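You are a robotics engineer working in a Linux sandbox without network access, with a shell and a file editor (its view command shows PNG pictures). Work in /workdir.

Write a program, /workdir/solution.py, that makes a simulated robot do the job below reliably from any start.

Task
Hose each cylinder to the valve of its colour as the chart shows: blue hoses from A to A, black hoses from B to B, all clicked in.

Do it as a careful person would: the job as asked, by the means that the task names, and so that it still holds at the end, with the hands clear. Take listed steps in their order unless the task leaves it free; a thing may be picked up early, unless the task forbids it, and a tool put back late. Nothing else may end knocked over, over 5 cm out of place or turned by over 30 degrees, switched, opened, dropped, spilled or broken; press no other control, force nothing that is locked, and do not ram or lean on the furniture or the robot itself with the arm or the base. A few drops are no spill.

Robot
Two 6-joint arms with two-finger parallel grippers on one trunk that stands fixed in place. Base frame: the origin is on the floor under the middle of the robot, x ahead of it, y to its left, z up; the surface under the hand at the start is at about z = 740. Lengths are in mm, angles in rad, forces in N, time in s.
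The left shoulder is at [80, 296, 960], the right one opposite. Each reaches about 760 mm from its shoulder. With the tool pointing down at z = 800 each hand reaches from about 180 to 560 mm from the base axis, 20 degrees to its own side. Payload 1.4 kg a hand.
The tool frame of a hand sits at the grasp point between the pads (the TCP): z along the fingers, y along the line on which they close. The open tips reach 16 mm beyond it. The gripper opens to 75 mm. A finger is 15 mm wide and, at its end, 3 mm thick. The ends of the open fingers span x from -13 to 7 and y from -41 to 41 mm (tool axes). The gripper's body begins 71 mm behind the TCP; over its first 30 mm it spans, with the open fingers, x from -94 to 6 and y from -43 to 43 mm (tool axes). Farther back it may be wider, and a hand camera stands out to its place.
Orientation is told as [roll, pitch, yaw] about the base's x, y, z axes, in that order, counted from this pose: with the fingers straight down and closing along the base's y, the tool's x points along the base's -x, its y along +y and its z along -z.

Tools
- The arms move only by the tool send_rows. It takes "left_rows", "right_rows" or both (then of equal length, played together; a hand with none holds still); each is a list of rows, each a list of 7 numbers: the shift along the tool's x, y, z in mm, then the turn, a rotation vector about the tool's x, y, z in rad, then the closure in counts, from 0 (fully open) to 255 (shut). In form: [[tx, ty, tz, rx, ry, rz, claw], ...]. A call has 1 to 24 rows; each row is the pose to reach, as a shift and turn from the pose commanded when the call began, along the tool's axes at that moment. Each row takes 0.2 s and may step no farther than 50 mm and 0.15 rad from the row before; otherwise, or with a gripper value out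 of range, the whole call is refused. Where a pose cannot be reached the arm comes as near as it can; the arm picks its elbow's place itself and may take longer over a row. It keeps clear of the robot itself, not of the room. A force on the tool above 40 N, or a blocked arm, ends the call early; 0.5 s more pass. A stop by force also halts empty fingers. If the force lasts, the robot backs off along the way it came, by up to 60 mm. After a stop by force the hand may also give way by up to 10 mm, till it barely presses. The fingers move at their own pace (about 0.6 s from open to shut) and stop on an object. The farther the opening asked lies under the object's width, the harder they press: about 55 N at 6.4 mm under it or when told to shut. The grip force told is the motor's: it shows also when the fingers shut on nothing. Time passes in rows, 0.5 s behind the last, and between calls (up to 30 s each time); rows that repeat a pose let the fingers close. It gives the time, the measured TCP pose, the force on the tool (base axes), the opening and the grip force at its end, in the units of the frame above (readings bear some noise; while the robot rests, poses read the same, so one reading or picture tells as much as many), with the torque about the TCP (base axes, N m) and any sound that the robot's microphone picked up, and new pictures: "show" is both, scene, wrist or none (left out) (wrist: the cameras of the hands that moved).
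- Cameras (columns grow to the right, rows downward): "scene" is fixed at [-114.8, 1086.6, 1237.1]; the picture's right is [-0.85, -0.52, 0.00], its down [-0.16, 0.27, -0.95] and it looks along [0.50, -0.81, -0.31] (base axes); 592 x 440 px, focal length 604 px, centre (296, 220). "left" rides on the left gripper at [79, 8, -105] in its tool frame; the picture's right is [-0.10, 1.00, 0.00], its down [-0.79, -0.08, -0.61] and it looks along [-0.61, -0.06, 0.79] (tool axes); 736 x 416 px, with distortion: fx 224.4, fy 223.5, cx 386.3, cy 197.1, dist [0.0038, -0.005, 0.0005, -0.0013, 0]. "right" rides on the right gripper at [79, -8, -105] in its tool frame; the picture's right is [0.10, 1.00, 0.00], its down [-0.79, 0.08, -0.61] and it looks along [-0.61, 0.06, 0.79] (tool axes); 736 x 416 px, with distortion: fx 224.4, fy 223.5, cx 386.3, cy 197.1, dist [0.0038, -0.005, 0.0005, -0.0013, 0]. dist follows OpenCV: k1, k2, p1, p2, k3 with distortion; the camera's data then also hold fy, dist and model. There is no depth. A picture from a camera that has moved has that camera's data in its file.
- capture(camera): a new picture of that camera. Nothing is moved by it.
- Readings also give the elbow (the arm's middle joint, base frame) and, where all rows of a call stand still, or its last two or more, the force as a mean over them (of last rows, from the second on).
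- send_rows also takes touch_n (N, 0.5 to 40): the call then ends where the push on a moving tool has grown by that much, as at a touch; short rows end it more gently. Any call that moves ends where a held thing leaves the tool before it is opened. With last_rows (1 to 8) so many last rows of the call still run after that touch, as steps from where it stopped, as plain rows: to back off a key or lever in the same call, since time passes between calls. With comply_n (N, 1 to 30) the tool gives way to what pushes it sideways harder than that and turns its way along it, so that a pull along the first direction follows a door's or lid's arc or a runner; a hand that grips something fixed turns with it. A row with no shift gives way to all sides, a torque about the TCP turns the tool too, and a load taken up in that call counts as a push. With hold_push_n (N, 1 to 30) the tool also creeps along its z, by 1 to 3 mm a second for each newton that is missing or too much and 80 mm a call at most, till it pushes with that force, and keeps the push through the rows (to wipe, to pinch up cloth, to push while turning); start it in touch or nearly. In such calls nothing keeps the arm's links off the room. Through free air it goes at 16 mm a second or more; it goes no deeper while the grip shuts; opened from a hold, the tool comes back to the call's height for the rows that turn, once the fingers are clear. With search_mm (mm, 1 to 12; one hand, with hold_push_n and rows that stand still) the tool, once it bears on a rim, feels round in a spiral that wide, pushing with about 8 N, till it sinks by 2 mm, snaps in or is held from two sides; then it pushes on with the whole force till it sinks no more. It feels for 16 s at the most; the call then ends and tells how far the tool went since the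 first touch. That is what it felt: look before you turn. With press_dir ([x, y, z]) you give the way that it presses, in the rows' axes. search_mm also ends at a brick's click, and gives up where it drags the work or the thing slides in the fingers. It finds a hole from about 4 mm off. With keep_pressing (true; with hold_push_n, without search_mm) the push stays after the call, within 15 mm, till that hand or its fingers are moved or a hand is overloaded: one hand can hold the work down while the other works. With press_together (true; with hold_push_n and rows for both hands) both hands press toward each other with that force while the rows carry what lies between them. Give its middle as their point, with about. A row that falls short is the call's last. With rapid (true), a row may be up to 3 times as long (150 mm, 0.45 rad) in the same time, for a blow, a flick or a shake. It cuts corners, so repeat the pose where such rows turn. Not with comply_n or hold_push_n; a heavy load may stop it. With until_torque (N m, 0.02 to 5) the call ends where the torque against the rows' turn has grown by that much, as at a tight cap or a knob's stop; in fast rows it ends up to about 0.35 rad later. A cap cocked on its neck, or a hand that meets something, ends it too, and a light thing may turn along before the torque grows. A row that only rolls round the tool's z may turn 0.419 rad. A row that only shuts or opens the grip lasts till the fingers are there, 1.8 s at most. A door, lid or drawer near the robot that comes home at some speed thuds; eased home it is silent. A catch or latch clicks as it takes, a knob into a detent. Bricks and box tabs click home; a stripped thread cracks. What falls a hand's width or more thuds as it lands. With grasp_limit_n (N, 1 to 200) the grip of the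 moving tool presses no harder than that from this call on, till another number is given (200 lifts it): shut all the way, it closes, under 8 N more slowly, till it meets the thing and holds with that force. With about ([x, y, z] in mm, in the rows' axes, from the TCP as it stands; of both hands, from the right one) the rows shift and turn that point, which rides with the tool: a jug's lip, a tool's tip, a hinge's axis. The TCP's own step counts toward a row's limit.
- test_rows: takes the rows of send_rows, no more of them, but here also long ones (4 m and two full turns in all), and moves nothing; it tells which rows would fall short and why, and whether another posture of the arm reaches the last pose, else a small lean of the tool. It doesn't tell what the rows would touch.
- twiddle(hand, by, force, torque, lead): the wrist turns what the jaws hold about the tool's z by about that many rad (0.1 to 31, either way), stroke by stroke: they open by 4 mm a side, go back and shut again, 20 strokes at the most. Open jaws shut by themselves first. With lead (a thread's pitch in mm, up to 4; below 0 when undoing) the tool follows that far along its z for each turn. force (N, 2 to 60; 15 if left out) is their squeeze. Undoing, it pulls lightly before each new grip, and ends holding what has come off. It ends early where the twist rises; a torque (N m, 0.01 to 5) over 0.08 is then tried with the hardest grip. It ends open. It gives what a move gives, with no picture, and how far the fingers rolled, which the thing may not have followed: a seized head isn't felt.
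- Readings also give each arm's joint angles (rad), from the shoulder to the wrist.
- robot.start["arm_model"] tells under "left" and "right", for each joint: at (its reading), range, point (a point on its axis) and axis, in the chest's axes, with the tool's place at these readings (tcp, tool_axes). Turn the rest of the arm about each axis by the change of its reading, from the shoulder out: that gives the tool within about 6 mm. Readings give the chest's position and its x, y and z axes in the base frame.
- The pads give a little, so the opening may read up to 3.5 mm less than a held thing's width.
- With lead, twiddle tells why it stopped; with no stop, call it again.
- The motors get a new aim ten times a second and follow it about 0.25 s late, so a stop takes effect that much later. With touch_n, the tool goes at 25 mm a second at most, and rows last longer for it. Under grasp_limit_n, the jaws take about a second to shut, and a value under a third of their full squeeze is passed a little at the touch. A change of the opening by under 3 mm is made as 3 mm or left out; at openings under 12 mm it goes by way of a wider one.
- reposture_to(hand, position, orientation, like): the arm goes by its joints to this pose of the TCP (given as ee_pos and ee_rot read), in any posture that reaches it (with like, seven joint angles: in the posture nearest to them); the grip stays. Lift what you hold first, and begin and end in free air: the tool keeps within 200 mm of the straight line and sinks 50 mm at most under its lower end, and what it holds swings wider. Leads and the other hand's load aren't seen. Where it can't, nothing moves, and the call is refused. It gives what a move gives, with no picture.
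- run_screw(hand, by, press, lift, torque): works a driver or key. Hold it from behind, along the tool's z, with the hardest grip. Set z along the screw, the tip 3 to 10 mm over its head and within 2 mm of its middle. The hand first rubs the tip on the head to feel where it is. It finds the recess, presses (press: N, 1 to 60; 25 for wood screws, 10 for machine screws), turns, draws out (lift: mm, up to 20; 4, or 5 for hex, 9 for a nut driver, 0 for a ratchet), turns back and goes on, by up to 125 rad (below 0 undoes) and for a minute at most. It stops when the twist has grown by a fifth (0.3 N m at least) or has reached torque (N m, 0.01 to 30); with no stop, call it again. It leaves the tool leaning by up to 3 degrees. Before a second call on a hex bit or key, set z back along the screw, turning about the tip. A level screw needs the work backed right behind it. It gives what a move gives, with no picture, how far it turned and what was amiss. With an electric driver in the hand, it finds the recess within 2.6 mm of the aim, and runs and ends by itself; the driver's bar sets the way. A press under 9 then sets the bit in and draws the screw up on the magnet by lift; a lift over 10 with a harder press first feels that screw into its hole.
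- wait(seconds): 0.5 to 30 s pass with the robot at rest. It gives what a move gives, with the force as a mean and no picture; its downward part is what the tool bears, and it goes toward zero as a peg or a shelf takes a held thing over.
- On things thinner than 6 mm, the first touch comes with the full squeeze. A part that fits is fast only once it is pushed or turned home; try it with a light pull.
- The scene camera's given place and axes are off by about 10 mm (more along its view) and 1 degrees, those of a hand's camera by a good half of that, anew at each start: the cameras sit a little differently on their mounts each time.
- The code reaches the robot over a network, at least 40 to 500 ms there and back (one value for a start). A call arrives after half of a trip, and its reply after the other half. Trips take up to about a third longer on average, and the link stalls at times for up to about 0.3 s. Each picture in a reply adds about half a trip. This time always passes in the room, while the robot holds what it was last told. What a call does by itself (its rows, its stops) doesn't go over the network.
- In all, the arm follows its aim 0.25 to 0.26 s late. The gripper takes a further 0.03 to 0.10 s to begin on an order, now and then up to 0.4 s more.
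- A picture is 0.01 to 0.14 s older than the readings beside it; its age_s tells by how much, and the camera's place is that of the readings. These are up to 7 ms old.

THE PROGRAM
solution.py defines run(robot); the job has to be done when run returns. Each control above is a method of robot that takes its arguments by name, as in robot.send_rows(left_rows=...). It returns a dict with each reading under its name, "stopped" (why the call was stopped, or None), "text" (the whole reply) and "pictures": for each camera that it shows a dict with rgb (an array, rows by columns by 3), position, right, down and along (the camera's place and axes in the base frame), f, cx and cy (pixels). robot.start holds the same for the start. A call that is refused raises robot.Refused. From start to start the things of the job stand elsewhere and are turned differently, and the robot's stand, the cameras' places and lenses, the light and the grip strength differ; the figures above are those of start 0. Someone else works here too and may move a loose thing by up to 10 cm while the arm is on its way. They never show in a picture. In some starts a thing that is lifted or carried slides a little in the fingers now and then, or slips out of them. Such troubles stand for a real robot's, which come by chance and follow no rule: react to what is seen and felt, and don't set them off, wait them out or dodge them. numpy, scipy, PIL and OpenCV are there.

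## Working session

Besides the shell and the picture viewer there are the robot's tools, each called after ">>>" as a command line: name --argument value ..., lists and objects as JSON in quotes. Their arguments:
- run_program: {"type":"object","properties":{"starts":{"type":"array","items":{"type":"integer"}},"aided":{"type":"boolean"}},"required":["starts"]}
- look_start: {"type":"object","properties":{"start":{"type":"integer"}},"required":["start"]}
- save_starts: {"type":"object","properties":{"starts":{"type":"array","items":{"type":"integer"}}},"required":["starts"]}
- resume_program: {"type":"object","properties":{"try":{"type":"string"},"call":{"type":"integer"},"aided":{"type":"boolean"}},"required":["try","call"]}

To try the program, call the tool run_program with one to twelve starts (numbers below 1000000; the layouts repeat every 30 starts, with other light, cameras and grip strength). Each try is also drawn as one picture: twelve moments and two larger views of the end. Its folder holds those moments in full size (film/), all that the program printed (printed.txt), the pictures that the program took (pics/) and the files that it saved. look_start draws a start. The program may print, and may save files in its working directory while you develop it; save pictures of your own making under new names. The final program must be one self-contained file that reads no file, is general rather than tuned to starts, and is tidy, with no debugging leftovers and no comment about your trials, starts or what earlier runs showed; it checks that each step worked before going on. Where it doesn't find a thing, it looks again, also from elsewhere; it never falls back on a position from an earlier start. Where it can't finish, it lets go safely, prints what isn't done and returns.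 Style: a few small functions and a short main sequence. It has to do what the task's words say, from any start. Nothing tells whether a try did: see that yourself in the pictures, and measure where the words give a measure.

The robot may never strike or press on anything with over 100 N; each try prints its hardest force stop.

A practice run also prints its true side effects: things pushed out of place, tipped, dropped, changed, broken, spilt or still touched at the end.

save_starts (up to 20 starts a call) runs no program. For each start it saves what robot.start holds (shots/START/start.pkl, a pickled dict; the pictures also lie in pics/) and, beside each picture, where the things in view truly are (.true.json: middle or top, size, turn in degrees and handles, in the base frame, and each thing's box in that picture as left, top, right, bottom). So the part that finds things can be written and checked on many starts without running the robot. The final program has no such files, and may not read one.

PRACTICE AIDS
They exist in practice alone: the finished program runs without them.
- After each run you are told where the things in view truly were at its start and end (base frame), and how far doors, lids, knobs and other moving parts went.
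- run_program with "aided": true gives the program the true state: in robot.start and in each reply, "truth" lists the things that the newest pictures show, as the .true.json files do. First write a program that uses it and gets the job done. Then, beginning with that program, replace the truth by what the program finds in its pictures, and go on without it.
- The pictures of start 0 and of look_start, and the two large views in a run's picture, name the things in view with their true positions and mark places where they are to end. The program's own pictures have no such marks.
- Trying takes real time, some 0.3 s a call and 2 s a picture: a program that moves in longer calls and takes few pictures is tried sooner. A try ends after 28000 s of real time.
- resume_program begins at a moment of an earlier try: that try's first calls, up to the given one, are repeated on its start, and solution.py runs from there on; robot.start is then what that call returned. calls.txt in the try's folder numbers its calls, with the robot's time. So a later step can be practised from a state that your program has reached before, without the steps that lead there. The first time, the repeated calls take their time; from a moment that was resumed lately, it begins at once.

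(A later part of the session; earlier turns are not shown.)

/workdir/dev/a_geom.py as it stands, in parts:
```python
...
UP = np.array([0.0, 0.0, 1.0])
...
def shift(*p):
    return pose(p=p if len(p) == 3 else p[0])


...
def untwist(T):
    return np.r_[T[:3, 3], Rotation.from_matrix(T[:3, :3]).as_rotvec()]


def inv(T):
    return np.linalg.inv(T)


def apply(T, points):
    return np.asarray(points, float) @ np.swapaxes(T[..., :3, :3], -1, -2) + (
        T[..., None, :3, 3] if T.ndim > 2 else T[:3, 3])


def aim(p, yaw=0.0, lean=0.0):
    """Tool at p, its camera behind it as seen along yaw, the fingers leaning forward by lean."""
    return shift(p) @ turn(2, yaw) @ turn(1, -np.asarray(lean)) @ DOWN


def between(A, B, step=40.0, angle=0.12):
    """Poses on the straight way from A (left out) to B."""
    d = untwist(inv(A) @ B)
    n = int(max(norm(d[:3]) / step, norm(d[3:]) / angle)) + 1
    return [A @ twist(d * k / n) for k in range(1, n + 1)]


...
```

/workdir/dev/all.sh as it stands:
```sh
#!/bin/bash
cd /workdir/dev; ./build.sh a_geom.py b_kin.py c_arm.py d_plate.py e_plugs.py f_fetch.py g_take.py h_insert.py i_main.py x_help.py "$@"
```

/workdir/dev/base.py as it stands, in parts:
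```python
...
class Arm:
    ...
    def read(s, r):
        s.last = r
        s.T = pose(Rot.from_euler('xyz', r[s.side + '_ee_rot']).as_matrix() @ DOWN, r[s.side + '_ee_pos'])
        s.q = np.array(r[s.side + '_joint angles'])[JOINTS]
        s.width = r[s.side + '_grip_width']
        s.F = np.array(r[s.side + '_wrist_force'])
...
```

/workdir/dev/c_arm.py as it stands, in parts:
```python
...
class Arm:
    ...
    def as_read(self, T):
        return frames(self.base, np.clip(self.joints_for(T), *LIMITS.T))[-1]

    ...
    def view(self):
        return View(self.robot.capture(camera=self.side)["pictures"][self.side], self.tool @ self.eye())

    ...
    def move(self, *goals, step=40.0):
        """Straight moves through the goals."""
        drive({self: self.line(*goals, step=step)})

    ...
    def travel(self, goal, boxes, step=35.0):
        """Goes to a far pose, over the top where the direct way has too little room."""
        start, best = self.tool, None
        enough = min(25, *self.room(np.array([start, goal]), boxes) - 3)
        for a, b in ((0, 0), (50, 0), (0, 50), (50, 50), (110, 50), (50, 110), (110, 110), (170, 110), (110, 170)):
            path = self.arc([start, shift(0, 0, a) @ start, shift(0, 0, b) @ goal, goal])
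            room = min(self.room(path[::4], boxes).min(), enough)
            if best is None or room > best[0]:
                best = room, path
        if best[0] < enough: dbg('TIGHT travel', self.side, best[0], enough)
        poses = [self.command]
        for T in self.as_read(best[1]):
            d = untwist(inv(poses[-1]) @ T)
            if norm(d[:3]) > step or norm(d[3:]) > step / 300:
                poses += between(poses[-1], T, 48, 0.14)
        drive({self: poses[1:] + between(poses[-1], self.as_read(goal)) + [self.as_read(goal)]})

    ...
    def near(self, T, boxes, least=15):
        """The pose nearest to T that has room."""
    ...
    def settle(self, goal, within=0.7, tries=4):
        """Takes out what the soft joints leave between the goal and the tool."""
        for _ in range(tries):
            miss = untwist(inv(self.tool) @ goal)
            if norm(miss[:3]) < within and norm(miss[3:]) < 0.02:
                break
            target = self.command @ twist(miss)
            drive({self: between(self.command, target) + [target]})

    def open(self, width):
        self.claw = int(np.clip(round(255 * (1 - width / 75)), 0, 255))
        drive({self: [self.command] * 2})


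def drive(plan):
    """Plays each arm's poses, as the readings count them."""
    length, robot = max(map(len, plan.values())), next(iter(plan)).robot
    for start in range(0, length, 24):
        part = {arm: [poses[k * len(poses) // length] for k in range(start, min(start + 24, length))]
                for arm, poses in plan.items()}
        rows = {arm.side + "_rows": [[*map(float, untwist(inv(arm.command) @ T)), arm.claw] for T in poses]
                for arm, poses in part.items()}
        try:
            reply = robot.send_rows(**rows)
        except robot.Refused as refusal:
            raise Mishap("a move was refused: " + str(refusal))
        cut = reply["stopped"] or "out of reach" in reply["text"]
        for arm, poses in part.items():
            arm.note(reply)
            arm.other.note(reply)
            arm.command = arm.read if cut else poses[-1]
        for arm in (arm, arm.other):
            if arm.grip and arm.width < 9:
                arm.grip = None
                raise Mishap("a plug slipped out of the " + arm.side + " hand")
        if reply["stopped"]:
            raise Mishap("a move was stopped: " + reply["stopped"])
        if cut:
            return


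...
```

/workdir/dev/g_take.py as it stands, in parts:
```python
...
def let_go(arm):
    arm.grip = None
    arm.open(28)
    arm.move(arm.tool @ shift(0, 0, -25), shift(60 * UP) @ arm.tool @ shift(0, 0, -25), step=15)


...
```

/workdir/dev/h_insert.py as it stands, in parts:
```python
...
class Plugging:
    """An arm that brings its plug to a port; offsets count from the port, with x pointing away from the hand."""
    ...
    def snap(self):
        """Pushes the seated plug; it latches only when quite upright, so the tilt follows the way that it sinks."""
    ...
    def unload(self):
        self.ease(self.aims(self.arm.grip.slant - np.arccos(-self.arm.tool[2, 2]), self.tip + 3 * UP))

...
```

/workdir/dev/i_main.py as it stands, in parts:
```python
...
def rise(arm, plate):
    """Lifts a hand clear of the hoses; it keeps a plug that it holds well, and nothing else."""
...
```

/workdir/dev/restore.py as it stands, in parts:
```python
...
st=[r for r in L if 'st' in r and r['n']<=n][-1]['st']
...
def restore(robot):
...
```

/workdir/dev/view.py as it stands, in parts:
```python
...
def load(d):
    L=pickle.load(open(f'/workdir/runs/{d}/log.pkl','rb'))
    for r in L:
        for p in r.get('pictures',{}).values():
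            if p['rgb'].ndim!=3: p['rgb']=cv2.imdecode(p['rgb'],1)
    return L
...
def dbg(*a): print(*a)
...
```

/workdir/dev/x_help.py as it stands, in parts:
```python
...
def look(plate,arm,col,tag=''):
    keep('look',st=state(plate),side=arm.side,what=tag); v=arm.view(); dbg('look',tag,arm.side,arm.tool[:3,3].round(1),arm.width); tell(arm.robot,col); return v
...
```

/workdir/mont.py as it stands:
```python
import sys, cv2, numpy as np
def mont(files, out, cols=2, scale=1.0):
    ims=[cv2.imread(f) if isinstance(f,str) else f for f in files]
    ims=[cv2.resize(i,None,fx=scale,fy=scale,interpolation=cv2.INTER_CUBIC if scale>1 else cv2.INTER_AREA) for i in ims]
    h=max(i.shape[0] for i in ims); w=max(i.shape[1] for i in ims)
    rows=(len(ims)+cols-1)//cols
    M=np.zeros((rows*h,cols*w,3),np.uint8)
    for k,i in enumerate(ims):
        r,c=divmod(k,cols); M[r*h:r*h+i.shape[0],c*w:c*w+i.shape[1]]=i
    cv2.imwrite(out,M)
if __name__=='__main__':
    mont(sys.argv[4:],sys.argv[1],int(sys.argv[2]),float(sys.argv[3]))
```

```bash
cd /workdir/dev; cat h_insert.py i_main.py x_help.py z_dev.py x_lim.py n.sh
```

```text
# ---------------------------------------------------------------- plugging in

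STIFFNESS = np.array([80, 80, 80, 10, 10, 10]) * 1000.0  # of the joints, N mm per rad


def slid(view, plug):
    """How far a held plug is out along its axis, told by the step from bright metal to the dark collar."""
    along, across = choices(np.arange(-12, 12.1, 0.25), (-2, -1, 0, 1, 2))
    side = unit(np.cross(plug[:3, 0], plug[:3, 3] - view.T[:3, 3]))
    points = apply(plug, np.outer(along + HEXAGON, [1, 0, 0])) + np.outer(across, side) + 6 * np.cross(plug[:3, 0], side)
    red = np.log(view.sample(points)[:, 0].reshape(5, -1).mean(0) + 20)
    return np.convolve(red, [1] * 8 + [0] + [-1] * 8, "valid").argmax() * 0.25 - 10


def at_port(port, yaw):
    return shift(PORTS[port]) @ turn(2, yaw)


def holding_at(grip, tilt, offset):
    """The tool's pose (port frame) that has the plug's tip at an offset, the plug tilted with its top forward."""
    T = aim([0, 0, 0], 0, grip.slant - tilt)
    return shift(offset - (T @ grip.plug)[..., :3, 3]) @ T


class Plugging:
    """An arm that brings its plug to a port; offsets count from the port, with x pointing away from the hand."""

    def __init__(self, arm, plate, port, yaw, lean):
        self.arm, self.port, self.on_plate, self.tilt = arm, port, at_port(port, yaw), arm.grip.slant - lean
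        self.frame, self.upright, self.clicked = plate.T @ self.on_plate, 0.025, False

    @property
    def plug(self):
        return self.arm.tool @ self.arm.grip.plug

    @property
    def tip(self):
        return (inv(self.frame) @ self.plug)[:3, 3]

    def pose(self, tilt, offset):
        return self.frame @ holding_at(self.arm.grip, tilt, offset)

    def aims(self, tilt, offset, force=(0, 0, 0)):
        """What the soft joints have to be told so that they hold this pose while the tip exerts this force."""
        q = self.arm.joints_for(self.pose(tilt, offset))
        work = (self.arm.tool_at(q + 1e-4 * np.eye(7, 6)) @ self.arm.grip.plug)[:, :3, 3] @ self.frame[:3, :3] @ force
        return q + (work[:6] - work[6]) / 1e-4 / STIFFNESS

    def play(self, aims):
        drive({self.arm: list(frames(self.arm.base, np.array(aims))[-1])})
        self.clicked |= "snap" in self.arm.reply["text"]

    def ease(self, goal, rows=3, shake=0):
        """Goes to these aims, then shakes the friction out of the joints."""
        start = joints(self.arm.base, self.arm.command)
        rows = max(rows, int(norm(goal - start) / 0.08) + 1)
        dither = np.linspace(0.010, 0.003, shake) * (-1) ** np.arange(shake)
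        self.play([*np.linspace(start, goal, rows + 1)[1:], *(goal + dither[:, None]), goal])

    def look(self):
        """Corrects where the port is taken to be, and the plug in the fingers."""
        view = self.arm.view()
        self.arm.grip.plug = self.arm.grip.plug @ shift(slid(view, self.plug), 0, 0)
        T = self.on_plate @ inv(self.frame) @ view.T
        for reach in (8.0, 3.0):
            ports, pixels = trace_ports(view, T, reach, half_hidden=self.port)
            if len(ports):
                T = camera_from_ports(view, T, ports, pixels, 2, 0.015)
        self.frame = view.T @ inv(T) @ self.on_plate
        self.ports=ports; keep('hover', side=self.arm.side, frame=self.frame, T=view.T, plug=self.plug) #dbg

    def seat(self, aside):
        """Sets the tilted nipple down beyond the hole and draws it back till it drops in; tells whether it did."""
        self.ease(self.aims(self.tilt, [12, aside, 10]))
        self.look()
        if self.port not in self.ports: dbg('PORT NOT SEEN', self.arm.side, self.ports)
        self.ease(self.aims(self.tilt, [12, aside, 2]))
        self.ease(self.aims(self.tilt, [12, aside, 0], -4 * UP))
        self.look()
        top, landed, pull, stalls = self.tip[2], self.plug[2, 3], 3.0, 0
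        log = [str(self.tip.round(1))] #dbg
        for _ in range(14):
            last = self.tip
            way = unit([-max(last[0], 3), 1.5 * (aside - last[1]), 0])
            self.ease(self.aims(self.tilt, last + 1.5 * way, pull * way - 4 * UP), 1)
            self.look()
            moved = norm((self.tip - last)[:2])
            log.append('%.1f:%s%s' % (pull, self.tip.round(1), '' if self.port in self.ports else '?')) #dbg
            stalls = stalls + 1 if moved < 0.5 and self.tip[0] < 5 else 0
            pull += 0.5 * (moved < 1.5)
            if stalls and self.tip[2] < top - 0.8 or stalls > 1 and pull > 4.2 or pull > 6 or self.tip[0] < -7.5:
                break
        self.ease(self.aims(self.upright, self.tip - 2 * UP, -8 * UP), 5, 4)
        dbg('drag', self.arm.side, round(np.degrees(self.arm.grip.slant)), len(self.ports), *log, 'upright %.1f' % (landed - self.plug[2, 3]))
        return self.plug[2, 3] < landed - 1.8

    def find_hole(self):
        for aside in (0, 0, 1.2, -1.2):
            if self.seat(aside):
                return True
            self.lift()
        return False

    def snap(self):
        """Pushes the seated plug; it latches only when quite upright, so the tilt follows the way that it sinks."""
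        depths, step = {}, 0
        while len(depths) < 4 and not self.clicked:
            tilt = self.upright + 0.06 * step
            if depths:
                self.ease(self.aims(tilt, self.tip - UP, -8 * UP), 2, 2)
            tip = self.tip
            self.play([self.aims(tilt, tip - 2 * UP, -push * UP) for push in (12, 16, 19, 22, 24, 26, 21, 15, 8)])
            dbg('pulse', self.arm.side, round(np.degrees(tilt), 1), tip.round(1), self.tip.round(1), self.arm.force, self.clicked)
            depths[step] = self.tip[2]
            best = min(depths, key=depths.get)
            step = min((s for s in range(-4, 5) if s not in depths), key=lambda s: abs(s - best))
        self.upright += 0.06 * min(depths, key=depths.get, default=0)
        return self.clicked

    def push_home(self, rounds):
        """Tells whether the seated plug clicked in; between the rounds it is lifted out and seated anew."""
        for k in range(rounds):
            if k:
                self.lift()
            if (k == 0 or self.find_hole()) and self.snap():
                break
        return self.clicked

    def unload(self):
        self.ease(self.aims(self.arm.grip.slant - np.arccos(-self.arm.tool[2, 2]), self.tip + 3 * UP))

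    def lift(self):
        self.unload()
        self.ease(self.aims(0.1, self.tip * [1, 1, 0] + 16 * UP), 3, 2)


def stances(arm, plate, port, hoses):
    """Yaws and leans for a hand at a port, and what speaks against each: alone, and with each of the hoses in place."""
    swerve, lean = choices(np.radians(np.arange(-50, 51, 5)), np.radians([36, 40, 43]))
    yaw, tilt = swerve - arm.sign * np.pi / 2, TAKE_SLANT - lean
    grip = Grip(arm, inv(grasp(np.eye(4), TAKE_SLANT, TAKE_DEPTH)), 0)
    ways = [holding_at(grip, 0 * tilt - 0.03, [0, 0, -10])]
    ways += [holding_at(grip, tilt * (1 - z / 155), [x, 0, z]) for x in (12, -20) for z in (0, 35, 70, 105, 155)]
    poses = at_port(port, yaw)[:, None] @ np.stack(ways, 1)
    balls = apply(poses, TOOL_BALLS[:, :3])

    def overlap(balls, radii, points, margin):
        """The deepest overlap, squared; high points of a hose give way easily and count less."""
        gaps = norm(balls[..., None, :] - points) - np.reshape(radii, (-1, 1))
        return (np.maximum(margin - gaps, 0) ** 2 * (50 / np.maximum(points[:, 2], 50)) ** 1.5).reshape(len(yaw), -1).max(1)
    blocks = np.array([[x, y, -17.0 - 8 * (y < -145)] for x in (-56, 0, 56) for y in range(-185, 180, 10)])
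    room = arm.room(plate.T @ poses[:, :6], plate.solid[2:], shift(0, -arm.sign * 2000, 0))
    alone = (overlap(balls[:, 0, -1:], 18, blocks, 20) + np.maximum(40 - room[:, :2].min(1), 0) ** 2
             + 2 * np.maximum(5 - room.min(1), 0) + 30 * swerve ** 2 + 1000 * (tilt.max() - tilt))
    return np.c_[yaw, lean], alone, {hose: overlap(balls, TOOL_BALLS[:, 3], arch(hose), 18) for hose in hoses}


def plan(plate, hoses):
    """Orders the hoses, each with a stance for both hands, so that the hands keep clear of those plugged before."""
    ends = {port: stances(arm, plate, port, hoses) for hose in hoses for arm, port in zip(plate.arms, hose)}

    def best(port, before):
        stance, alone, with_hose = ends[port]
        cost = alone + sum(with_hose[hose] for hose in before)
        return cost.min(), *stance[cost.argmin()]

    def steps(order):
        return np.array([[best(port, order[:k]) for port in hose] for k, hose in enumerate(order)])
    order = min(permutations(hoses), key=lambda order: steps(order)[..., 0].sum())
    dbg('plan', *['%s %s' % (h, [[int(c), round(np.degrees(y)), round(np.degrees(t))] for c, y, t in x]) for h, x in zip(order, steps(order))])
    return list(zip(order, steps(order)[..., 1:]))


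def raised(arm, z):
    return shift(0, arm.sign * 15, max(0, z - arm.tool[2, 3])) @ arm.tool


def plug_in(plate, hose, stances):
    """Brings both held plugs to their ports; none is pushed home before both sit in their holes."""
    ends = [Plugging(arm, plate, port, *stance) for arm, port, stance in zip(plate.arms, hose, stances)]
    first, second = sorted(ends, key=lambda end: -end.arm.grip.slant)
    height = 155 if plate.hoses else 50
    front = [raised(end.arm, plate.place[2] + height + 20) for end in ends]
    over = [end.pose(0, [12, 0, height]) for end in ends]

    def go(*goals):
        for poses in goals:
            drive({end.arm: end.arm.line(T, step=25, angle=0.08) for end, T in zip(ends, poses)})
    go(front, over, [end.pose(end.tilt, [12, 0, 14]) for end in ends])
    keep('over', st=state(plate)) #dbg
    failed = next((end for end in (first, second) if not end.find_hole()), None)
    if failed or not first.push_home(2):
        for end in ends:
            end.lift()
        go(over, front)
        let_go((failed or first).arm)
        raise Mishap("a plug did not go into its port")
    plate.hoses.append(hose)
    for end in (first, second):
        if not end.clicked:
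            end.push_home(5)
        end.unload()
        let_go(end.arm)
    return second.clicked


# ---------------------------------------------------------------- the job

def attempt(step, *arguments):
    """Runs a step that may fail."""
    try:
        return step(*arguments)
    except Mishap as mishap:
        print("Mishap:", mishap)
        dbg('MISHAP', mishap)
        return mishap


def rise(arm, plate):
    """Lifts a hand clear of the hoses; it keeps a plug that it holds well, and nothing else."""
    if not arm.grip and arm.claw > 200:
        arm.open(25)
    z = plate.place[2] + (250 if arm.grip and arm.tool[0, 3] > plate.place[0] - 80 else 170)
    if arm.tool[2, 3] < z - 30:
        arm.move(arm.near(raised(arm, z), plate.solid, 0), step=25)


def regrip(holder, plate, colour, misses):
    """Gets the free plug into the other hand; where that keeps failing, the hose is laid down to be picked anew."""
    park(holder.other, plate)
    if misses > 2:
        return put_down(holder, plate)
    take(holder.other, plate, colour, stand(holder, plate))


def connect(plate, hose, stances):
    """Fits one hose, going on from whatever the hands hold after a mishap; tells whether it clicked in."""
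    colour, tried, misses, outcome = "blue" if PORT_IS_A[hose[0]] else "black", [], 0, None
    for _ in range(24):
        holders = [arm for arm in plate.arms if arm.grip]
        misses = misses + 1 if len(holders) == 1 else 0
        keep('step', st=state(plate)); dbg('STEP', hose, colour, [a.side for a in holders]) #dbg
        if len(holders) == 2:
            outcome = attempt(plug_in, plate, hose, stances)
        elif holders:
            outcome = attempt(regrip, holders[0], plate, colour, misses)
        else:
            outcome = attempt(fetch, plate, colour, tried)
        for arm in plate.arms if outcome is not None else ():
            if hose in plate.hoses:
                arm.grip = None
            attempt(rise, arm, plate)
        if hose in plate.hoses:
            return outcome is True
        if robot_time() > TLIMIT: raise TimeoutError #dbg
    for arm in plate.arms:
        if arm.grip:
            attempt(put_down if not arm.other.grip else lambda arm, _: let_go(arm), arm, plate)
    return False


def run(robot):
    plate = learn_plate(make_arms(robot))
    keep('cal', st=state(plate)); dbg('plate', plate.place, plate.rms, len(plate.sightings), [round(float(a.middle),1) for a in plate.arms]) #dbg
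    for hose, stances in plan(plate, plate.wanted()):
        ok = connect(plate, hose, stances)
        dbg('DONE', hose, ok)
        if robot_time() > TLIMIT - 60: break #dbg
    for arm in plate.arms:
        park(arm, plate)


def state(plate):
    return dict(place=plate.place.copy(),err=[a.error.copy() for a in plate.arms],mount=[a.mount for a in plate.arms],q=[a.q for a in plate.arms],w=[a.width for a in plate.arms],cmd=[a.command for a in plate.arms],
      grip=[a.grip and dict(vars(a.grip)) for a in plate.arms],hoses=list(plate.hoses),middle=[a.middle for a in plate.arms],colours=np.nanmedian(plate.colours,0))
def things(robot,name): return [t for t in robot.truth or [] if t['name']==name]
def tell(robot,col):
    if robot.truth: dbg('   T',*[(np.array(t['centre'],int).tolist(),t.get('tilt')) for t in robot.truth if t['name']==col+' hose plug' and t['centre'][2]>748])
def look(plate,arm,col,tag=''):
    keep('look',st=state(plate),side=arm.side,what=tag); v=arm.view(); dbg('look',tag,arm.side,arm.tool[:3,3].round(1),arm.width); tell(arm.robot,col); return v
TLIMIT=1e9
def robot_time(): return REC[0].t


import pickle, time, traceback
np.set_printoptions(precision=3, suppress=True, linewidth=220)
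LOG=[]; NOTES=[]; REC=[None]
def dbg(*a):
    r=REC[0]
    NOTES.append(('[%d %.0fs] '%(r.n,r.t) if r else '')+' '.join(str(round(x,2)) if isinstance(x,float) else str(x) for x in a))
def keep(tag,**k): LOG.append(dict(tag=tag,n=REC[0].n if REC[0] else 0,**k))
class Rec:
    def __init__(s,robot):
        s.r=robot; s.n=0; s.t=0; s.start=dict(robot.start); s.Refused=robot.Refused; s.truth=s.start.get('truth')
        s.start.setdefault('arm_model',MODEL)
        LOG.append(s.slim(s.start,'start',{}))
    def slim(s,r,name,kw):
        d={k:v for k,v in r.items()}; d['call']=name; d['n']=s.n; d['kw']=kw
        if 'pictures' in d: d['pictures']={c:{**p,'rgb':cv2.imencode('.png',p['rgb'])[1]} for c,p in d['pictures'].items()}
        return d
    def __getattr__(s,name):
        def f(**kw):
            r=getattr(s.r,name)(**kw); s.n+=1; s.t=r.get('t',s.t)
            if r.get('truth'): s.truth=r['truth']
            LOG.append(s.slim(r,name,kw))
            extra=[l for l in r['text'].split('\n') if not l.startswith(('left_','right_','chest','t:','stops so far','left joints','right joints'))]
            if extra and name!='capture': dbg('  >>',' | '.join(extra)[:300])
            return r
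        return f
_run=run
def run(robot):
    REC[0]=Rec(robot); t0=time.process_time()
    try: _run(REC[0])
    except Exception: NOTES.append(traceback.format_exc()); print(traceback.format_exc()[-300:])
    finally:
        NOTES.append('cpu %.0f'%(time.process_time()-t0))
        pickle.dump(LOG,open('log.pkl','wb')); open('notes.txt','w').write('\n'.join(NOTES)+'\n')
TLIMIT=520
#!/bin/bash
# n.sh RUN_startS [from to] : compact notes
grep -v '  plug \[\|   T \|colours\|plan \|STEP\|heard' /workdir/runs/$1/notes.txt | awk -v a=${2:-0} -v b=${3:-99999} '{n=substr($1,2)+0} n>=a && n<=b' | sed -E 's/ +/ /g; s/\[ /[/g; s/\.\]/]/g; s/\. / /g' | awk '/ drag /{n=split($0,p,"]"); s=p[1] "]" p[2] "]"; if(n>5) s=s " .." (n-5) ".."; for(i=(n>5?n-2:3);i<n;i++) s=s p[i] "]"; print s p[n]; next} / pulse /{sub(/\[[^]]*\] (True|False)/, $NF); print; next} {print}' | cut -c1-${W:-170}
```

```bash
cd /workdir/dev; ./n.sh 043_start62 | head -40; ls ../runs/043_start62 ../runs/043_start62/film | head -30
```

```text
[43 76s] plate [397.256 -19.437 777.815 0.016] 0.79 19 [-0.6, 0.7]
[56 97s] pick right [286 -284 747] clutter 0 15 miss [-1 0 -3.6] 13.7 [0.6 0.5 0.3]
[69 131s] standing [(0.93, [222.0, 0.0, 741.0]), (0.73, [219.0, 23.0, 741.0]), (0.73, [212.0, -28.0, 741.0])]
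[77 142s] take left [218.7 -1.3 742.3] axis [0.127 0.193 -0.973] miss [-1.17 2.03 0.62 -0 0 0 ] 13.5
[104 168s] drag left 57 8 [9.6 -1.9 0.5] ..7.. 4.0:[-2.2 0.2 0 ] 4.5:[-2.2 0.2 0 ] upright 5.1
[122 183s] drag right 53 5 [8.7 1.5 -1 ] ..4.. 4.0:[1.8 0.5 -0.8] 4.5:[1.8 0.7 -0.7] upright 4.3
[123 185s] pulse left 1.4 [-0.2 0.9 -4 ] [-0.3 1 -9.4] True
[127 192s] pulse right 1.4 [2.8 1.8 -3.9] [2.9 2.6 -9.4] True
[132 200s] DONE (5, 3) True
[147 226s] pick left [293 203 747] clutter 10 0 miss [-1.4 -1.1 -2.7] 13.7 [0.1 1 1.8]
[148 230s] TIGHT travel left 2.48 23.55
[154 252s] TIGHT travel right 18.98 23.12
[160 261s] standing [(0.94, [273.0, -5.0, 741.0]), (0.71, [265.0, 26.0, 741.0])]
[165 269s] take right [275.1 2.7 740.7] axis [-0.134 -0.191 -0.972] miss [-0.46 0.29 0.18 -0 -0 -0 ] 13.3
[186 292s] drag right 57 5 [8.3 -3.3 0.7] ..4.. 3.0:[-2.8 -0.8 -0.1] 3.5:[-2.9 -0.8 -0.1] upright 6.1
[202 305s] drag left 53 4 [10.3 -3.7 -1.6] ..3.. 3.5:[2.7 -0.3 -1.4] 4.0:[2.6 -0.3 -1.4] upright 4.3
[203 308s] pulse right 1.4 [-1.6 -1.9 -4.7] [-1.5 -1.9 -10.7] True
[207 315s] pulse left 1.4 [4.3 -1.1 -4.8] [4.5 -0.8 -10.2] True
[212 323s] DONE (8, 6) True
[227 352s] pick right [465 -307 747] clutter 5 8 miss [1.4 0 -3.1] 13.7 [0.3 0.3 1 ]
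[230 365s] TIGHT travel right 2.26 21.67
[241 389s] standing [(0.92, [220.0, -2.0, 741.0]), (0.72, [209.0, -21.0, 740.0])]
[248 399s] take left [219 -3.8 742.6] axis [0.142 0.188 -0.972] miss [-1.07 1.76 -0.91 -0 -0.01 0.01] 12.0
[267 420s] drag left 57 4 [8.8 -2.1 0.6] ..3.. 3.0:[-4 -0 -0.2] 3.0:[-4 0 -0.6] upright 5.8
[283 434s] drag right 53 2 [10.8 3.4 -1.1] ..3.. 3.5:[2.6 0.7 -1.2] 4.0:[2.3 0.6 -1.4] upright 5.2
[283 434s] MISHAP a move was refused: row 9 steps farther than a row can; nothing moved
[310 464s] drag left 57 4 [9.2 -1.5 0.5] ..6.. 4.0:[-4.1 0 -0 ] 4.5:[-4.2 -0 -0 ] upright 5.1
[326 477s] drag right 53 2 [10.7 2.2 -1.2] ..3.. 3.5:[2.9 0.6 -1.4] 4.0:[3 0.6 -1.5] upright 5.0
[326 477s] MISHAP a move was refused: row 9 steps farther than a row can; nothing moved
[353 507s] drag left 57 4 [9 -2.6 0.6] ..6.. 3.5:[-4.2 -0 0.3] 4.0:[-4.2 -0 -0.1] upright 5.5
[367 519s] drag right 53 2 [9.8 1.7 -1.1] ..2.. 3.5:[0.9 0.1 -2.1] 3.5:[0.9 0.1 -2.1] upright 4.4
[367 519s] MISHAP a move was refused: row 9 steps farther than a row can; nothing moved
Traceback (most recent call last):
 File "solution.py", line 1281, in run
 try: _run(REC[0])
 ~~~~^^^^^^^^
 File "solution.py", line 1232, in run
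 ok = connect(plate, hose, stances)
 File "solution.py", line 1221, in connect
 if robot_time() > TLIMIT: raise TimeoutError #dbg
../runs/043_start62:
calls.txt
film
film.png
log.pkl
notes.txt
pics
printed.txt
solution.py

../runs/043_start62/film:
00_0s.png
01_28s.png
02_56s.png
03_84s.png
04_114s.png
05_144s.png
06_180s.png
07_225s.png
08_286s.png
09_356s.png
10_443s.png
11_525s.png
```

```bash
cd /workdir/dev; python3 - <<'E'
import re
s=open('c_arm.py').read()
s=s.replace('''    """Plays each arm's poses, as the readings count them."""
    length,''','''    """Plays each arm's poses, as the readings count them."""
    plan = {arm: [T for A, B in zip([arm.command, *poses], poses) for T in between(A, B, 48, 0.145)]
            for arm, poses in plan.items()}
    length,''')
s=s.replace('''                poses += between(poses[-1], T, 48, 0.14)
        drive({self: poses[1:] + between(poses[-1], self.as_read(goal)) + [self.as_read(goal)]})''','''                poses.append(T)
        drive({self: poses[1:] + [self.as_read(goal)] * 2})''')
s=s.replace('''            drive({self: between(self.command, target) + [target]})''','''            drive({self: [target] * 2})''')
open('c_arm.py','w').write(s)
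s=open('z_dev.py').read()
s=s.replace("; print(traceback.format_exc()[-300:])","; print(traceback.format_exc().strip().split('\\n')[-1][:80])")
open('z_dev.py','w').write(s)
E
./n.sh 043_start68; cat t37.py
```

```text
[38 72s] plate [390.874 69.014 778.064 -0.016] 0.85 17 [-0.0, 0.4]
[52 97s] pick right [340 -205 747] clutter 13 0 miss [-1.2 -0.2 -3.1] 13.7 [-0.2 -0.3 1.4]
[65 131s] standing [(0.91, [220.0, -6.0, 741.0]), (0.71, [204.0, -23.0, 741.0]), (0.7, [221.0, 16.0, 741.0])]
[71 142s] take left [214.3 0.2 741.4] axis [0.155 0.19 -0.969] miss [-0.24 1.07 -0.18 -0 -0 0 ] 12.3
[98 170s] drag left 57 8 [10.9 -3.3 -0.1] ..7.. 4.5:[-2.2 0.1 -0.1] 5.0:[-2.3 0.1 -0.3] upright 5.3
[112 184s] drag right 53 4 [9.2 0.4 -0.9] ..2.. 4.0:[1.8 0.3 -2 ] 4.0:[1.7 0.4 -1.9] upright 4.8
[113 186s] pulse left 1.4 [-0.5 0.1 -4 ] [-0.2 -0.3 -10.5] True
[117 194s] pulse right 1.4 [3.3 1 -4.5] [3.2 1.4 -9.7] True
[122 203s] DONE (5, 3) True
[139 232s] pick left [390 270 747] clutter 9 0 miss [1.7 0.5 -0.2] 13.3 [-0.4 -0.6 1.5]
[152 266s] standing [(0.97, [249.0, 9.0, 741.0]), (0.73, [249.0, 46.0, 741.0])]
[158 276s] take right [249.6 20.4 740.3] axis [-0.282 -0.189 -0.941] miss [-1.1 -0.17 0.04 -0 -0 -0 ] 13.5
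[177 300s] drag right 57 3 [12.5 -0.3 0.3] ..3.. 3.0:[0.2 -0.6 -2 ] 3.0:[-0.1 -0.4 -1.9] upright 6.1
[193 315s] drag left 53 5 [10.2 -4.2 -0.2] ..3.. 3.5:[-0.1 0.1 -0.3] 4.0:[-0.2 0.1 -0.4] upright 4.3
[194 318s] pulse right 1.4 [1.7 -0.4 -6.6] [1.6 -0.6 -11.9] True
[198 325s] pulse left 1.4 [1.6 -0.6 -4.2] [1.3 -1.7 -10 ] True
[203 334s] DONE (8, 6) True
[215 360s] pick right [483 -161 747] clutter 10 15 miss [0.9 -0.3 -2.4] 13.7 [0.6 -0.1 -0.2]
[229 398s] standing [(0.89, [217.0, 2.0, 741.0]), (0.73, [221.0, 19.0, 741.0]), (0.68, [202.0, -27.0, 741.0])]
[234 407s] take left [212.6 -5.8 742 ] axis [0.137 0.185 -0.973] miss [-0.57 0.77 0.41 -0 -0.01 0 ] 12.0
[265 440s] drag left 57 4 [11 -1.3 0.2] ..9.. 5.0:[-2.9 -0.2 -0.5] 5.5:[-2.9 -0.2 -0.5] upright 5.4
[283 458s] drag right 53 3 [10.6 2.4 -0.5] ..4.. 4.0:[2.9 0.4 -2.3] 4.0:[2.7 0.4 -2.7] upright 5.7
[284 460s] pulse left 1.4 [-0.7 -0.1 -4.1] [-0.1 -1.4 -9.4] True
[288 468s] pulse right 1.4 [4.7 1.9 -6.6] [5.1 2.1 -11.8] True
[293 476s] DONE (1, 11) True
cpu 28
from view import *
G={'dbg':dbg,'keep':keep}
for f in 'a_geom b_kin c_arm d_plate e_plugs'.split(): exec(open(f+'.py').read(),G)
globals().update(G)
L=load(sys.argv[1]); lo,hi=int(sys.argv[2]),int(sys.argv[3])
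first=True
for r in L:
    if lo<=r['n']<=hi and r.get('truth'):
        ts=[t for t in r['truth'] if 'plug' in t['name'] and t['centre'][2]>750]
        if first and ts: print(ts[0]); first=False
        print(r['n'],r['call'],list(r.get('pictures',{})),[(t['centre'],t.get('tilt'),t.get('turn')) for t in ts])
```

View /workdir/runs/043_start68/film.png

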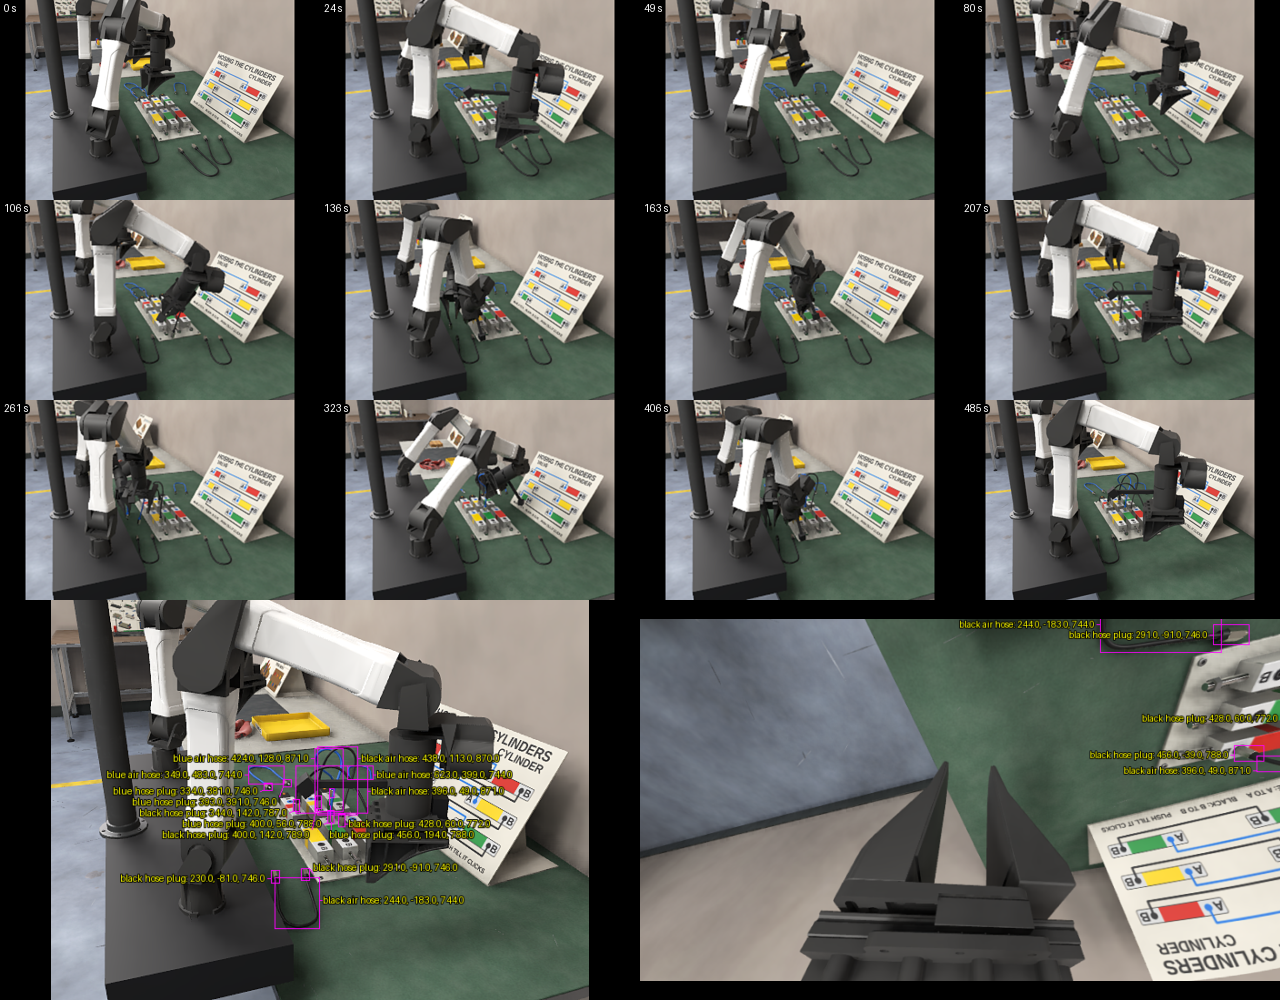

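```bash
cd /workdir/dev; grep '>>' ../runs/043_start68/notes.txt | cut -c1-140 | head -20; cat > t43.py <<'E'
from view import *
L=load(sys.argv[1]); col=sys.argv[2]; lo,hi=int(sys.argv[3]),int(sys.argv[4])
last=None
for r in L:
    if lo<=r['n']<=hi and r.get('truth') and r.get('pictures'):
        ts=sorted((tuple(int(c) for c in t['centre'])) for t in r['truth'] if t['name']==col+' hose plug' and t['centre'][2]>750)
        key=[tuple(np.array(t)//6) for t in ts]
        if key!=last: print(r['n'],round(r.get('t',0)),list(r['pictures']),ts)
        last=key
E
python3 t43.py 043_start68 black 110 300
```

```text
[113 186s]   >> heard: snap
[117 194s]   >> heard: snap
[194 318s]   >> heard: snap
[197 323s]   >> heard: pop
[198 325s]   >> heard: snap
[284 460s]   >> heard: snap
[288 468s]   >> heard: snap
111 0 ['right'] [(344, -34, 795), (400, 143, 794)]
126 0 ['left'] [(344, -39, 788), (400, 142, 787)]
207 0 ['right'] [(400, 142, 789), (428, 60, 772)]
225 0 ['left'] [(284, -33, 788), (400, 142, 789), (428, 60, 772)]
227 0 ['left'] [(400, 142, 789), (428, 60, 772)]
229 0 ['left'] [(284, -33, 788), (400, 142, 789), (428, 60, 772)]
239 0 ['left'] [(400, 142, 789), (428, 60, 772)]
```

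```bash
cd /workdir/dev; grep 'plan' ../runs/043_start68/notes.txt | cut -c1-300; cat t25.py; cat view.py; sed -n 160,200p ../runs/043_start68/calls.txt | cut -c1-60 | tr '\n' ';'; ls ../runs/043_start68/film
```

```text
[38 72s] plan (5, 3) [[0, -90, 36], [0, 90, 36]] (8, 6) [[0, -90, 36], [118, 125, 36]] (1, 11) [[5, -70, 36], [0, 90, 36]] (0, 10) [[0, -90, 36], [306, 80, 36]] (9, 7) [[330, -55, 36], [10, 65, 36]] (4, 2) [[112, -95, 36], [275, 55, 36]]
from view import *
import os
if os.path.exists("/workdir/v/m.png"): os.remove("/workdir/v/m.png")
ims=[]
for a in sys.argv[2:]:
    s,ns=a.split(':')
    S={r['n']:(c,p,r) for c,p,r in shots(sys.argv[1]+'_start'+s)}
    for n in map(int,ns.split(',')):
        c,p,r=S[n]; im=bgr(p); cv2.putText(im,'%s:%d %s'%(s,n,c),(5,15),0,0.5,(0,255,255),1); ims.append(im)
        print(s,n,[(np.array(t['centre'],int).tolist(),t.get('tilt')) for t in r.get('truth',[]) if 'plug' in t['name'] and (abs(t['centre'][1])<150 or t['centre'][2]>750)])
mont(ims,'/workdir/v/m.png',2)
import pickle, cv2, numpy as np, sys, glob
sys.path.insert(0,'/workdir')
from mont import mont
np.set_printoptions(precision=3, suppress=True, linewidth=220)
def load(d):
    L=pickle.load(open(f'/workdir/runs/{d}/log.pkl','rb'))
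    for r in L:
        for p in r.get('pictures',{}).values():
            if p['rgb'].ndim!=3: p['rgb']=cv2.imdecode(p['rgb'],1)
    return L
def shots(d):
    out=[]
    for r in load(d):
        for c,p in r.get('pictures',{}).items():
            out.append((c,p,r))
    return out
def bgr(p): return np.ascontiguousarray(p['rgb'][:,:,::-1])
def dbg(*a): print(*a)
def keep(*a,**k): pass
class Rb: pass
def offline_arms(G,L,st):
    rb=Rb(); rb.start=dict(L[0]); rb.start['pictures']={s:dict(right=[1,0,0],down=[0,1,0],along=[0,0,1],position=[0,0,0]) for s in('left','right')}
    arms=[G['Arm'](rb,s) for s in('left','right')]
    for a,e,m,q in zip(arms,st['err'],st['mount'],st['q']): a.error=e; a.mount=m; a.q=q
    arms[0].other,arms[1].other=arms[1],arms[0]
    return arms
def crop(rgb,c,w,h,k=2):
    M=np.array([[k,0,-k*(c[0]-w/2)],[0,k,-k*(c[1]-h/2)]],float)
    return cv2.warpAffine(np.ascontiguousarray(np.uint8(np.clip(rgb,0,255))[...,::-1]),M,(int(w*k),int(h*k)),flags=cv2.INTER_CUBIC)
160 281.6 s send_rows;161 283.7 s send_rows;162 285.2 s send_rows;163 285.4 s capture;164 287.1 s send_rows;165 288.6 s send_rows;166 288.8 s capture;167 290.3 s send_rows;168 290.5 s capture;169 291.8 s send_rows;170 291.9 s capture;171 293.3 s send_rows;172 293.5 s capture;173 294.8 s send_rows;174 295.0 s capture;175 296.3 s send_rows;176 296.5 s capture;177 299.6 s send_rows;178 301.1 s send_rows;179 301.3 s capture;180 303.1 s send_rows;181 304.6 s send_rows;182 304.7 s capture;183 306.0 s send_rows;184 306.2 s capture;185 307.5 s send_rows;186 307.6 s capture;187 308.9 s send_rows;188 309.1 s capture;189 310.4 s send_rows;190 310.6 s capture;191 311.9 s send_rows;192 312.1 s capture;193 315.1 s send_rows;194 317.6 s send_rows;195 319.2 s send_rows;196 320.5 s send_rows;197 322.8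 s send_rows;198 325.3 s send_rows;199 326.8 s send_rows;200 328.1 s send_rows;00_0s.png
01_24s.png
02_49s.png
03_80s.png
04_106s.png
05_136s.png
06_163s.png
07_207s.png
08_261s.png
09_323s.png
10_406s.png
11_485s.png
```

```bash
cd /workdir/dev; python3 t25.py 043 68:163,176,179,192; python3 - <<'E'
import cv2
a=cv2.imread('/workdir/runs/043_start68/film/09_323s.png'); print(a.shape)
cv2.imwrite('/workdir/v/a.png',cv2.resize(a[100:380,200:480],None,fx=3,fy=3,interpolation=cv2.INTER_CUBIC))
E
```

```text
68 163 [([393, 70, 809], 20), ([456, 179, 809], 17), ([230, -81, 746], 90), ([291, -91, 746], 90), ([344, -39, 788], 3), ([400, 142, 787], 3)]
68 176 [([396, 61, 794], 22), ([455, 179, 809], 17), ([230, -81, 746], 90), ([291, -91, 746], 90), ([344, -39, 788], 3), ([400, 142, 787], 3)]
68 179 [([400, 56, 793], 2), ([456, 177, 807], 17), ([230, -81, 746], 90), ([291, -91, 746], 90), ([344, -39, 788], 3), ([400, 142, 788], 4)]
68 192 [([400, 56, 793], 2), ([456, 189, 796], 19), ([230, -81, 746], 90), ([291, -91, 746], 90), ([344, -39, 788], 3), ([400, 142, 788], 4)]
(400, 640, 3)
```

View /workdir/v/m.png

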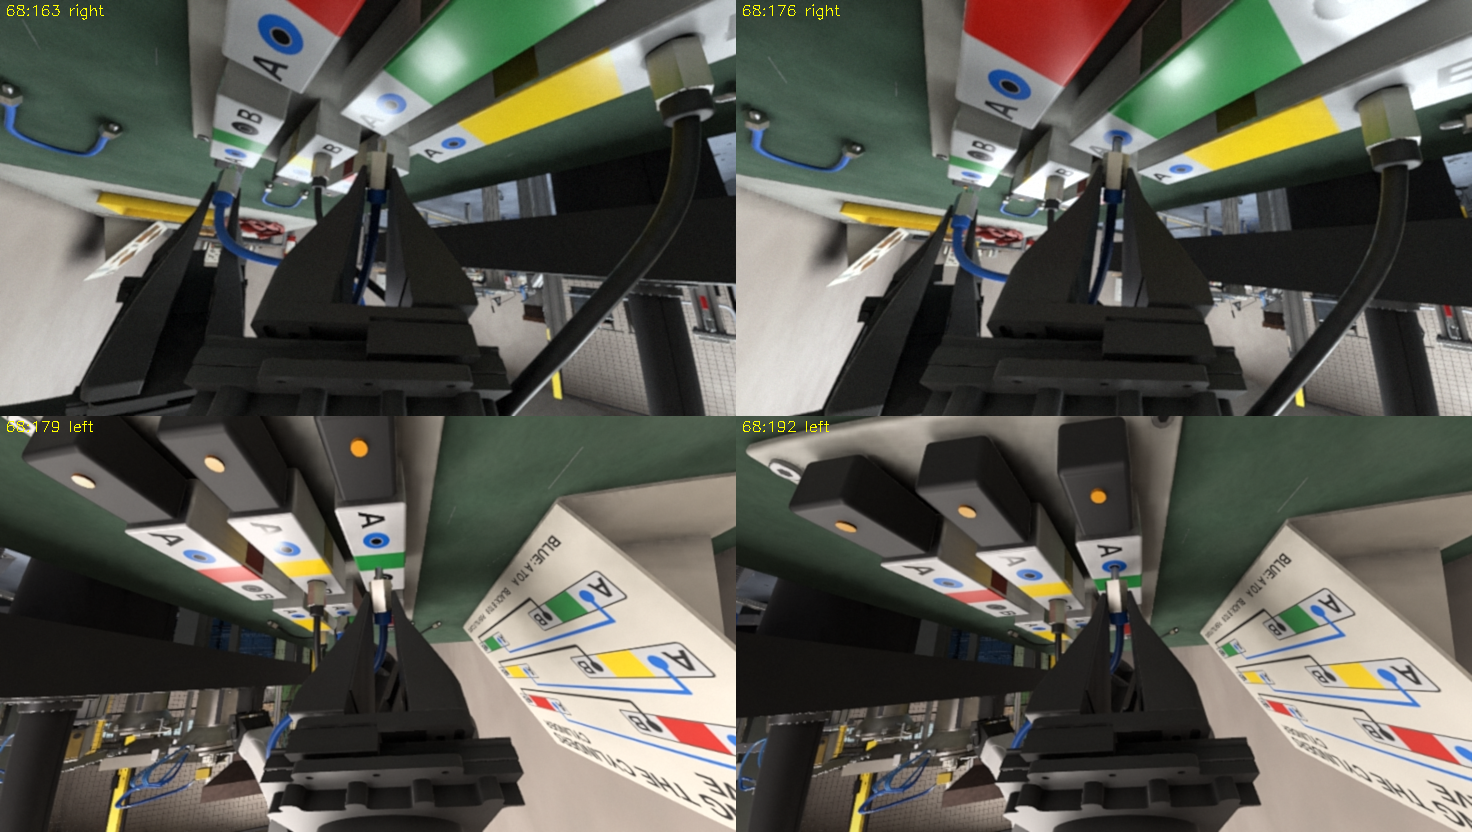

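View /workdir/v/a.png

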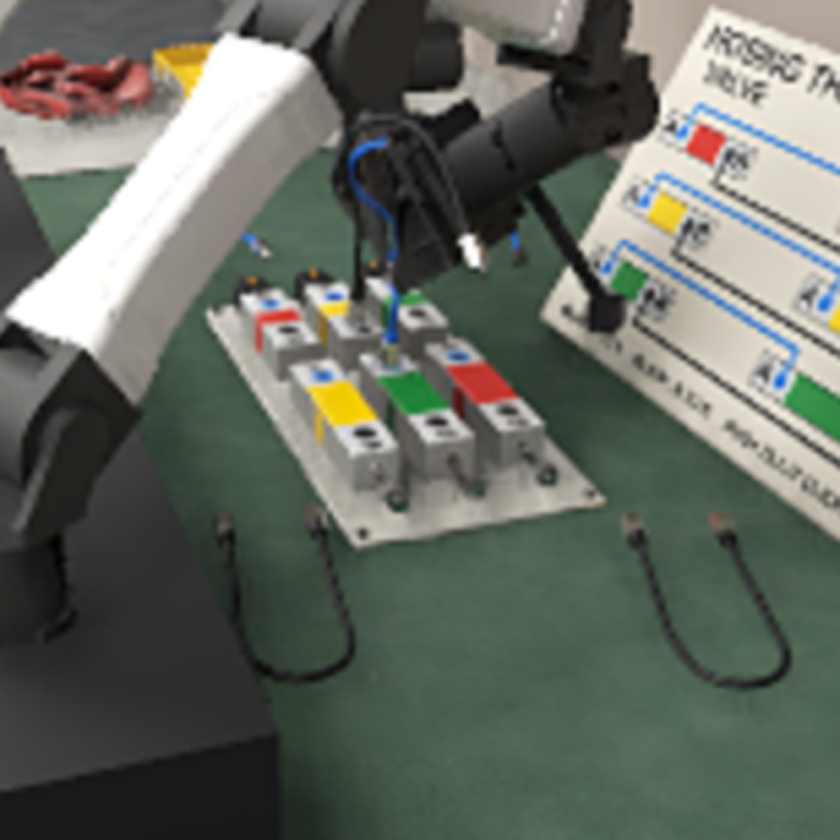

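```bash
cd /workdir/dev; cat restore.py; ls e[0-9]*.py | tail -3; cat $(ls -t e[0-9]*.py | head -1) | head -40; cat build.sh
```

```text
# usage: restore.py RUN CALL  -> x_state.py with the last state kept up to that call
from view import *
d,n=sys.argv[1],int(sys.argv[2]); L=load(d)
st=[r for r in L if 'st' in r and r['n']<=n][-1]['st']
def lit(v):
    if isinstance(v,np.ndarray): return 'np.array(%r)'%v.tolist()
    if isinstance(v,(list,tuple)): return '['+','.join(map(lit,v))+']'
    if isinstance(v,dict): return '{'+','.join('%r:%s'%(k,lit(x)) for k,x in v.items())+'}'
    if isinstance(v,np.generic): return repr(v.item())
    return repr(v)
claw={}
for r in L:
    if r.get('call')=='send_rows' and r['n']<=n:
        for s in('left','right'):
            if s+'_rows' in r['kw']: claw[s]=r['kw'][s+'_rows'][-1][6]
open('x_state.py','w').write('ST=%s\nCLAW=%r\n'%(lit(st),claw)+'''
def restore(robot):
    robot.start=dict(robot.wait(seconds=0.5),arm_model=MODEL); robot.start['pictures']={s:robot.capture(camera=s)['pictures'][s] for s in('left','right')}
    arms=make_arms(robot); plate=Plate(arms); plate.place=ST['place']
    for a,e,m in zip(arms,ST['err'],ST['mount']):
        a.error=e; a.mount=m; a.claw=CLAW[a.side]
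    for a,m in zip(arms,ST['middle']): a.middle=m
    plate.colours=[ST['colours']]; plate.rms=0
    for a,c in zip(arms,ST.get('cmd',[])): a.command=c
    for a,g in zip(arms,ST.get('grip',[])): a.grip=g and Grip(a,**g)
    plate.hoses=[tuple(h) for h in ST['hoses']]
    return plate
''')
e7.py
e8.py
e9.py
def run(robot):
    plate = learn_plate(make_arms(robot))
    keep('cal', st=state(plate)); dbg('plate', plate.place, plate.rms)
    colour = 'blue' if int(robot.start['left_ee_pos'][0]) % 2 else 'black'
    for _ in range(4):
        try:
            fetch(plate, colour)
        except Mishap as m: dbg('MISHAP', m)
        if any(a.grip for a in plate.arms): break
    first = [a for a in plate.arms if a.grip][0]; arm = first.other
    for slant, depth in ((57, 12), (61, 12), (57, 15), (65, 12), (54, 15), (61, 9)):
        TAKE[:] = np.radians(slant), depth
        try:
            dbg('TRY', slant, depth, colour)
            take(arm, plate, colour, stand(first, plate))
            arm.move(shift(20 * UP) @ arm.tool)
            arm.view()
            P = arm.tool @ arm.grip.plug
            dbg('  model centre', apply(P, [-19, 0, 0]).round(1), 'axis', P[:3, 0], 'tilt %.1f' % np.degrees(np.arccos(-P[2, 0])))
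            tell(robot, colour)
            let_go(arm)
        except Mishap as m: dbg('MISHAP', m)
#!/bin/sh
cd /workdir/dev; cat "$@" model.py z_dev.py > ../solution.py; python3 -m py_compile ../solution.py; date
```

```bash
cd /workdir/dev; python3 - <<'E'
s=open('restore.py').read()
s=s.replace("st=[r for r in L if 'st' in r and r['n']<=n][-1]['st']","""rec=[r for r in L if 'st' in r and r['n']<=n][-1]; st=rec['st']
G={}; exec(open('a_geom.py').read(),G)
for r in L:
    if r.get('call')=='send_rows' and rec['n']<r['n']<=n:
        for i,s in enumerate(('left','right')):
            if s+'_rows' in r['kw']: st['cmd'][i]=st['cmd'][i]@G['twist'](r['kw'][s+'_rows'][-1])""")
open('restore.py','w').write(s)
E
python3 restore.py 043_start68 193
cat > e10.py <<'E'


def run(robot):
    plate = restore(robot); L, R = plate.arms
    ends = [Plugging(L, plate, 8, np.radians(-90), np.radians(36)), Plugging(R, plate, 6, np.radians(125), np.radians(36))]
    ends[1].snap(); ends[0].snap(); ends[0].unload(); let_go(L); rise(L, plate); L.open(75)
    ends[1].unload(); R.grip = None; R.open(28)
    target = apply(plate.T, [-20, -40, 90])
    def eye_at(p, yaw, lean):
        L.travel(L.near(aim(p, yaw, lean), plate.boxes), plate.boxes); look(plate, L, 'black')
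    eye_at(target + [-110, 130, 110], -0.9, 0.3)
    eye_at(target + [-130, 70, 50], -0.6, 0.5)
    start = R.tool
    for k, T in enumerate([start @ shift(0, 0, -12), start @ shift(0, 0, -25)] + [shift(z * UP) @ start @ shift(0, 0, -25) for z in range(10, 71, 10)]):
        R.move(T, step=8)
        dbg(k, 'miss', untwist(inv(T) @ R.tool).round(2), (R.tool - T)[:3, 3].round(1), R.force, R.reply['right_torque'])
        L.view()
E
./all.sh x_state.py e10.py
```

```text
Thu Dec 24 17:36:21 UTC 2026
```

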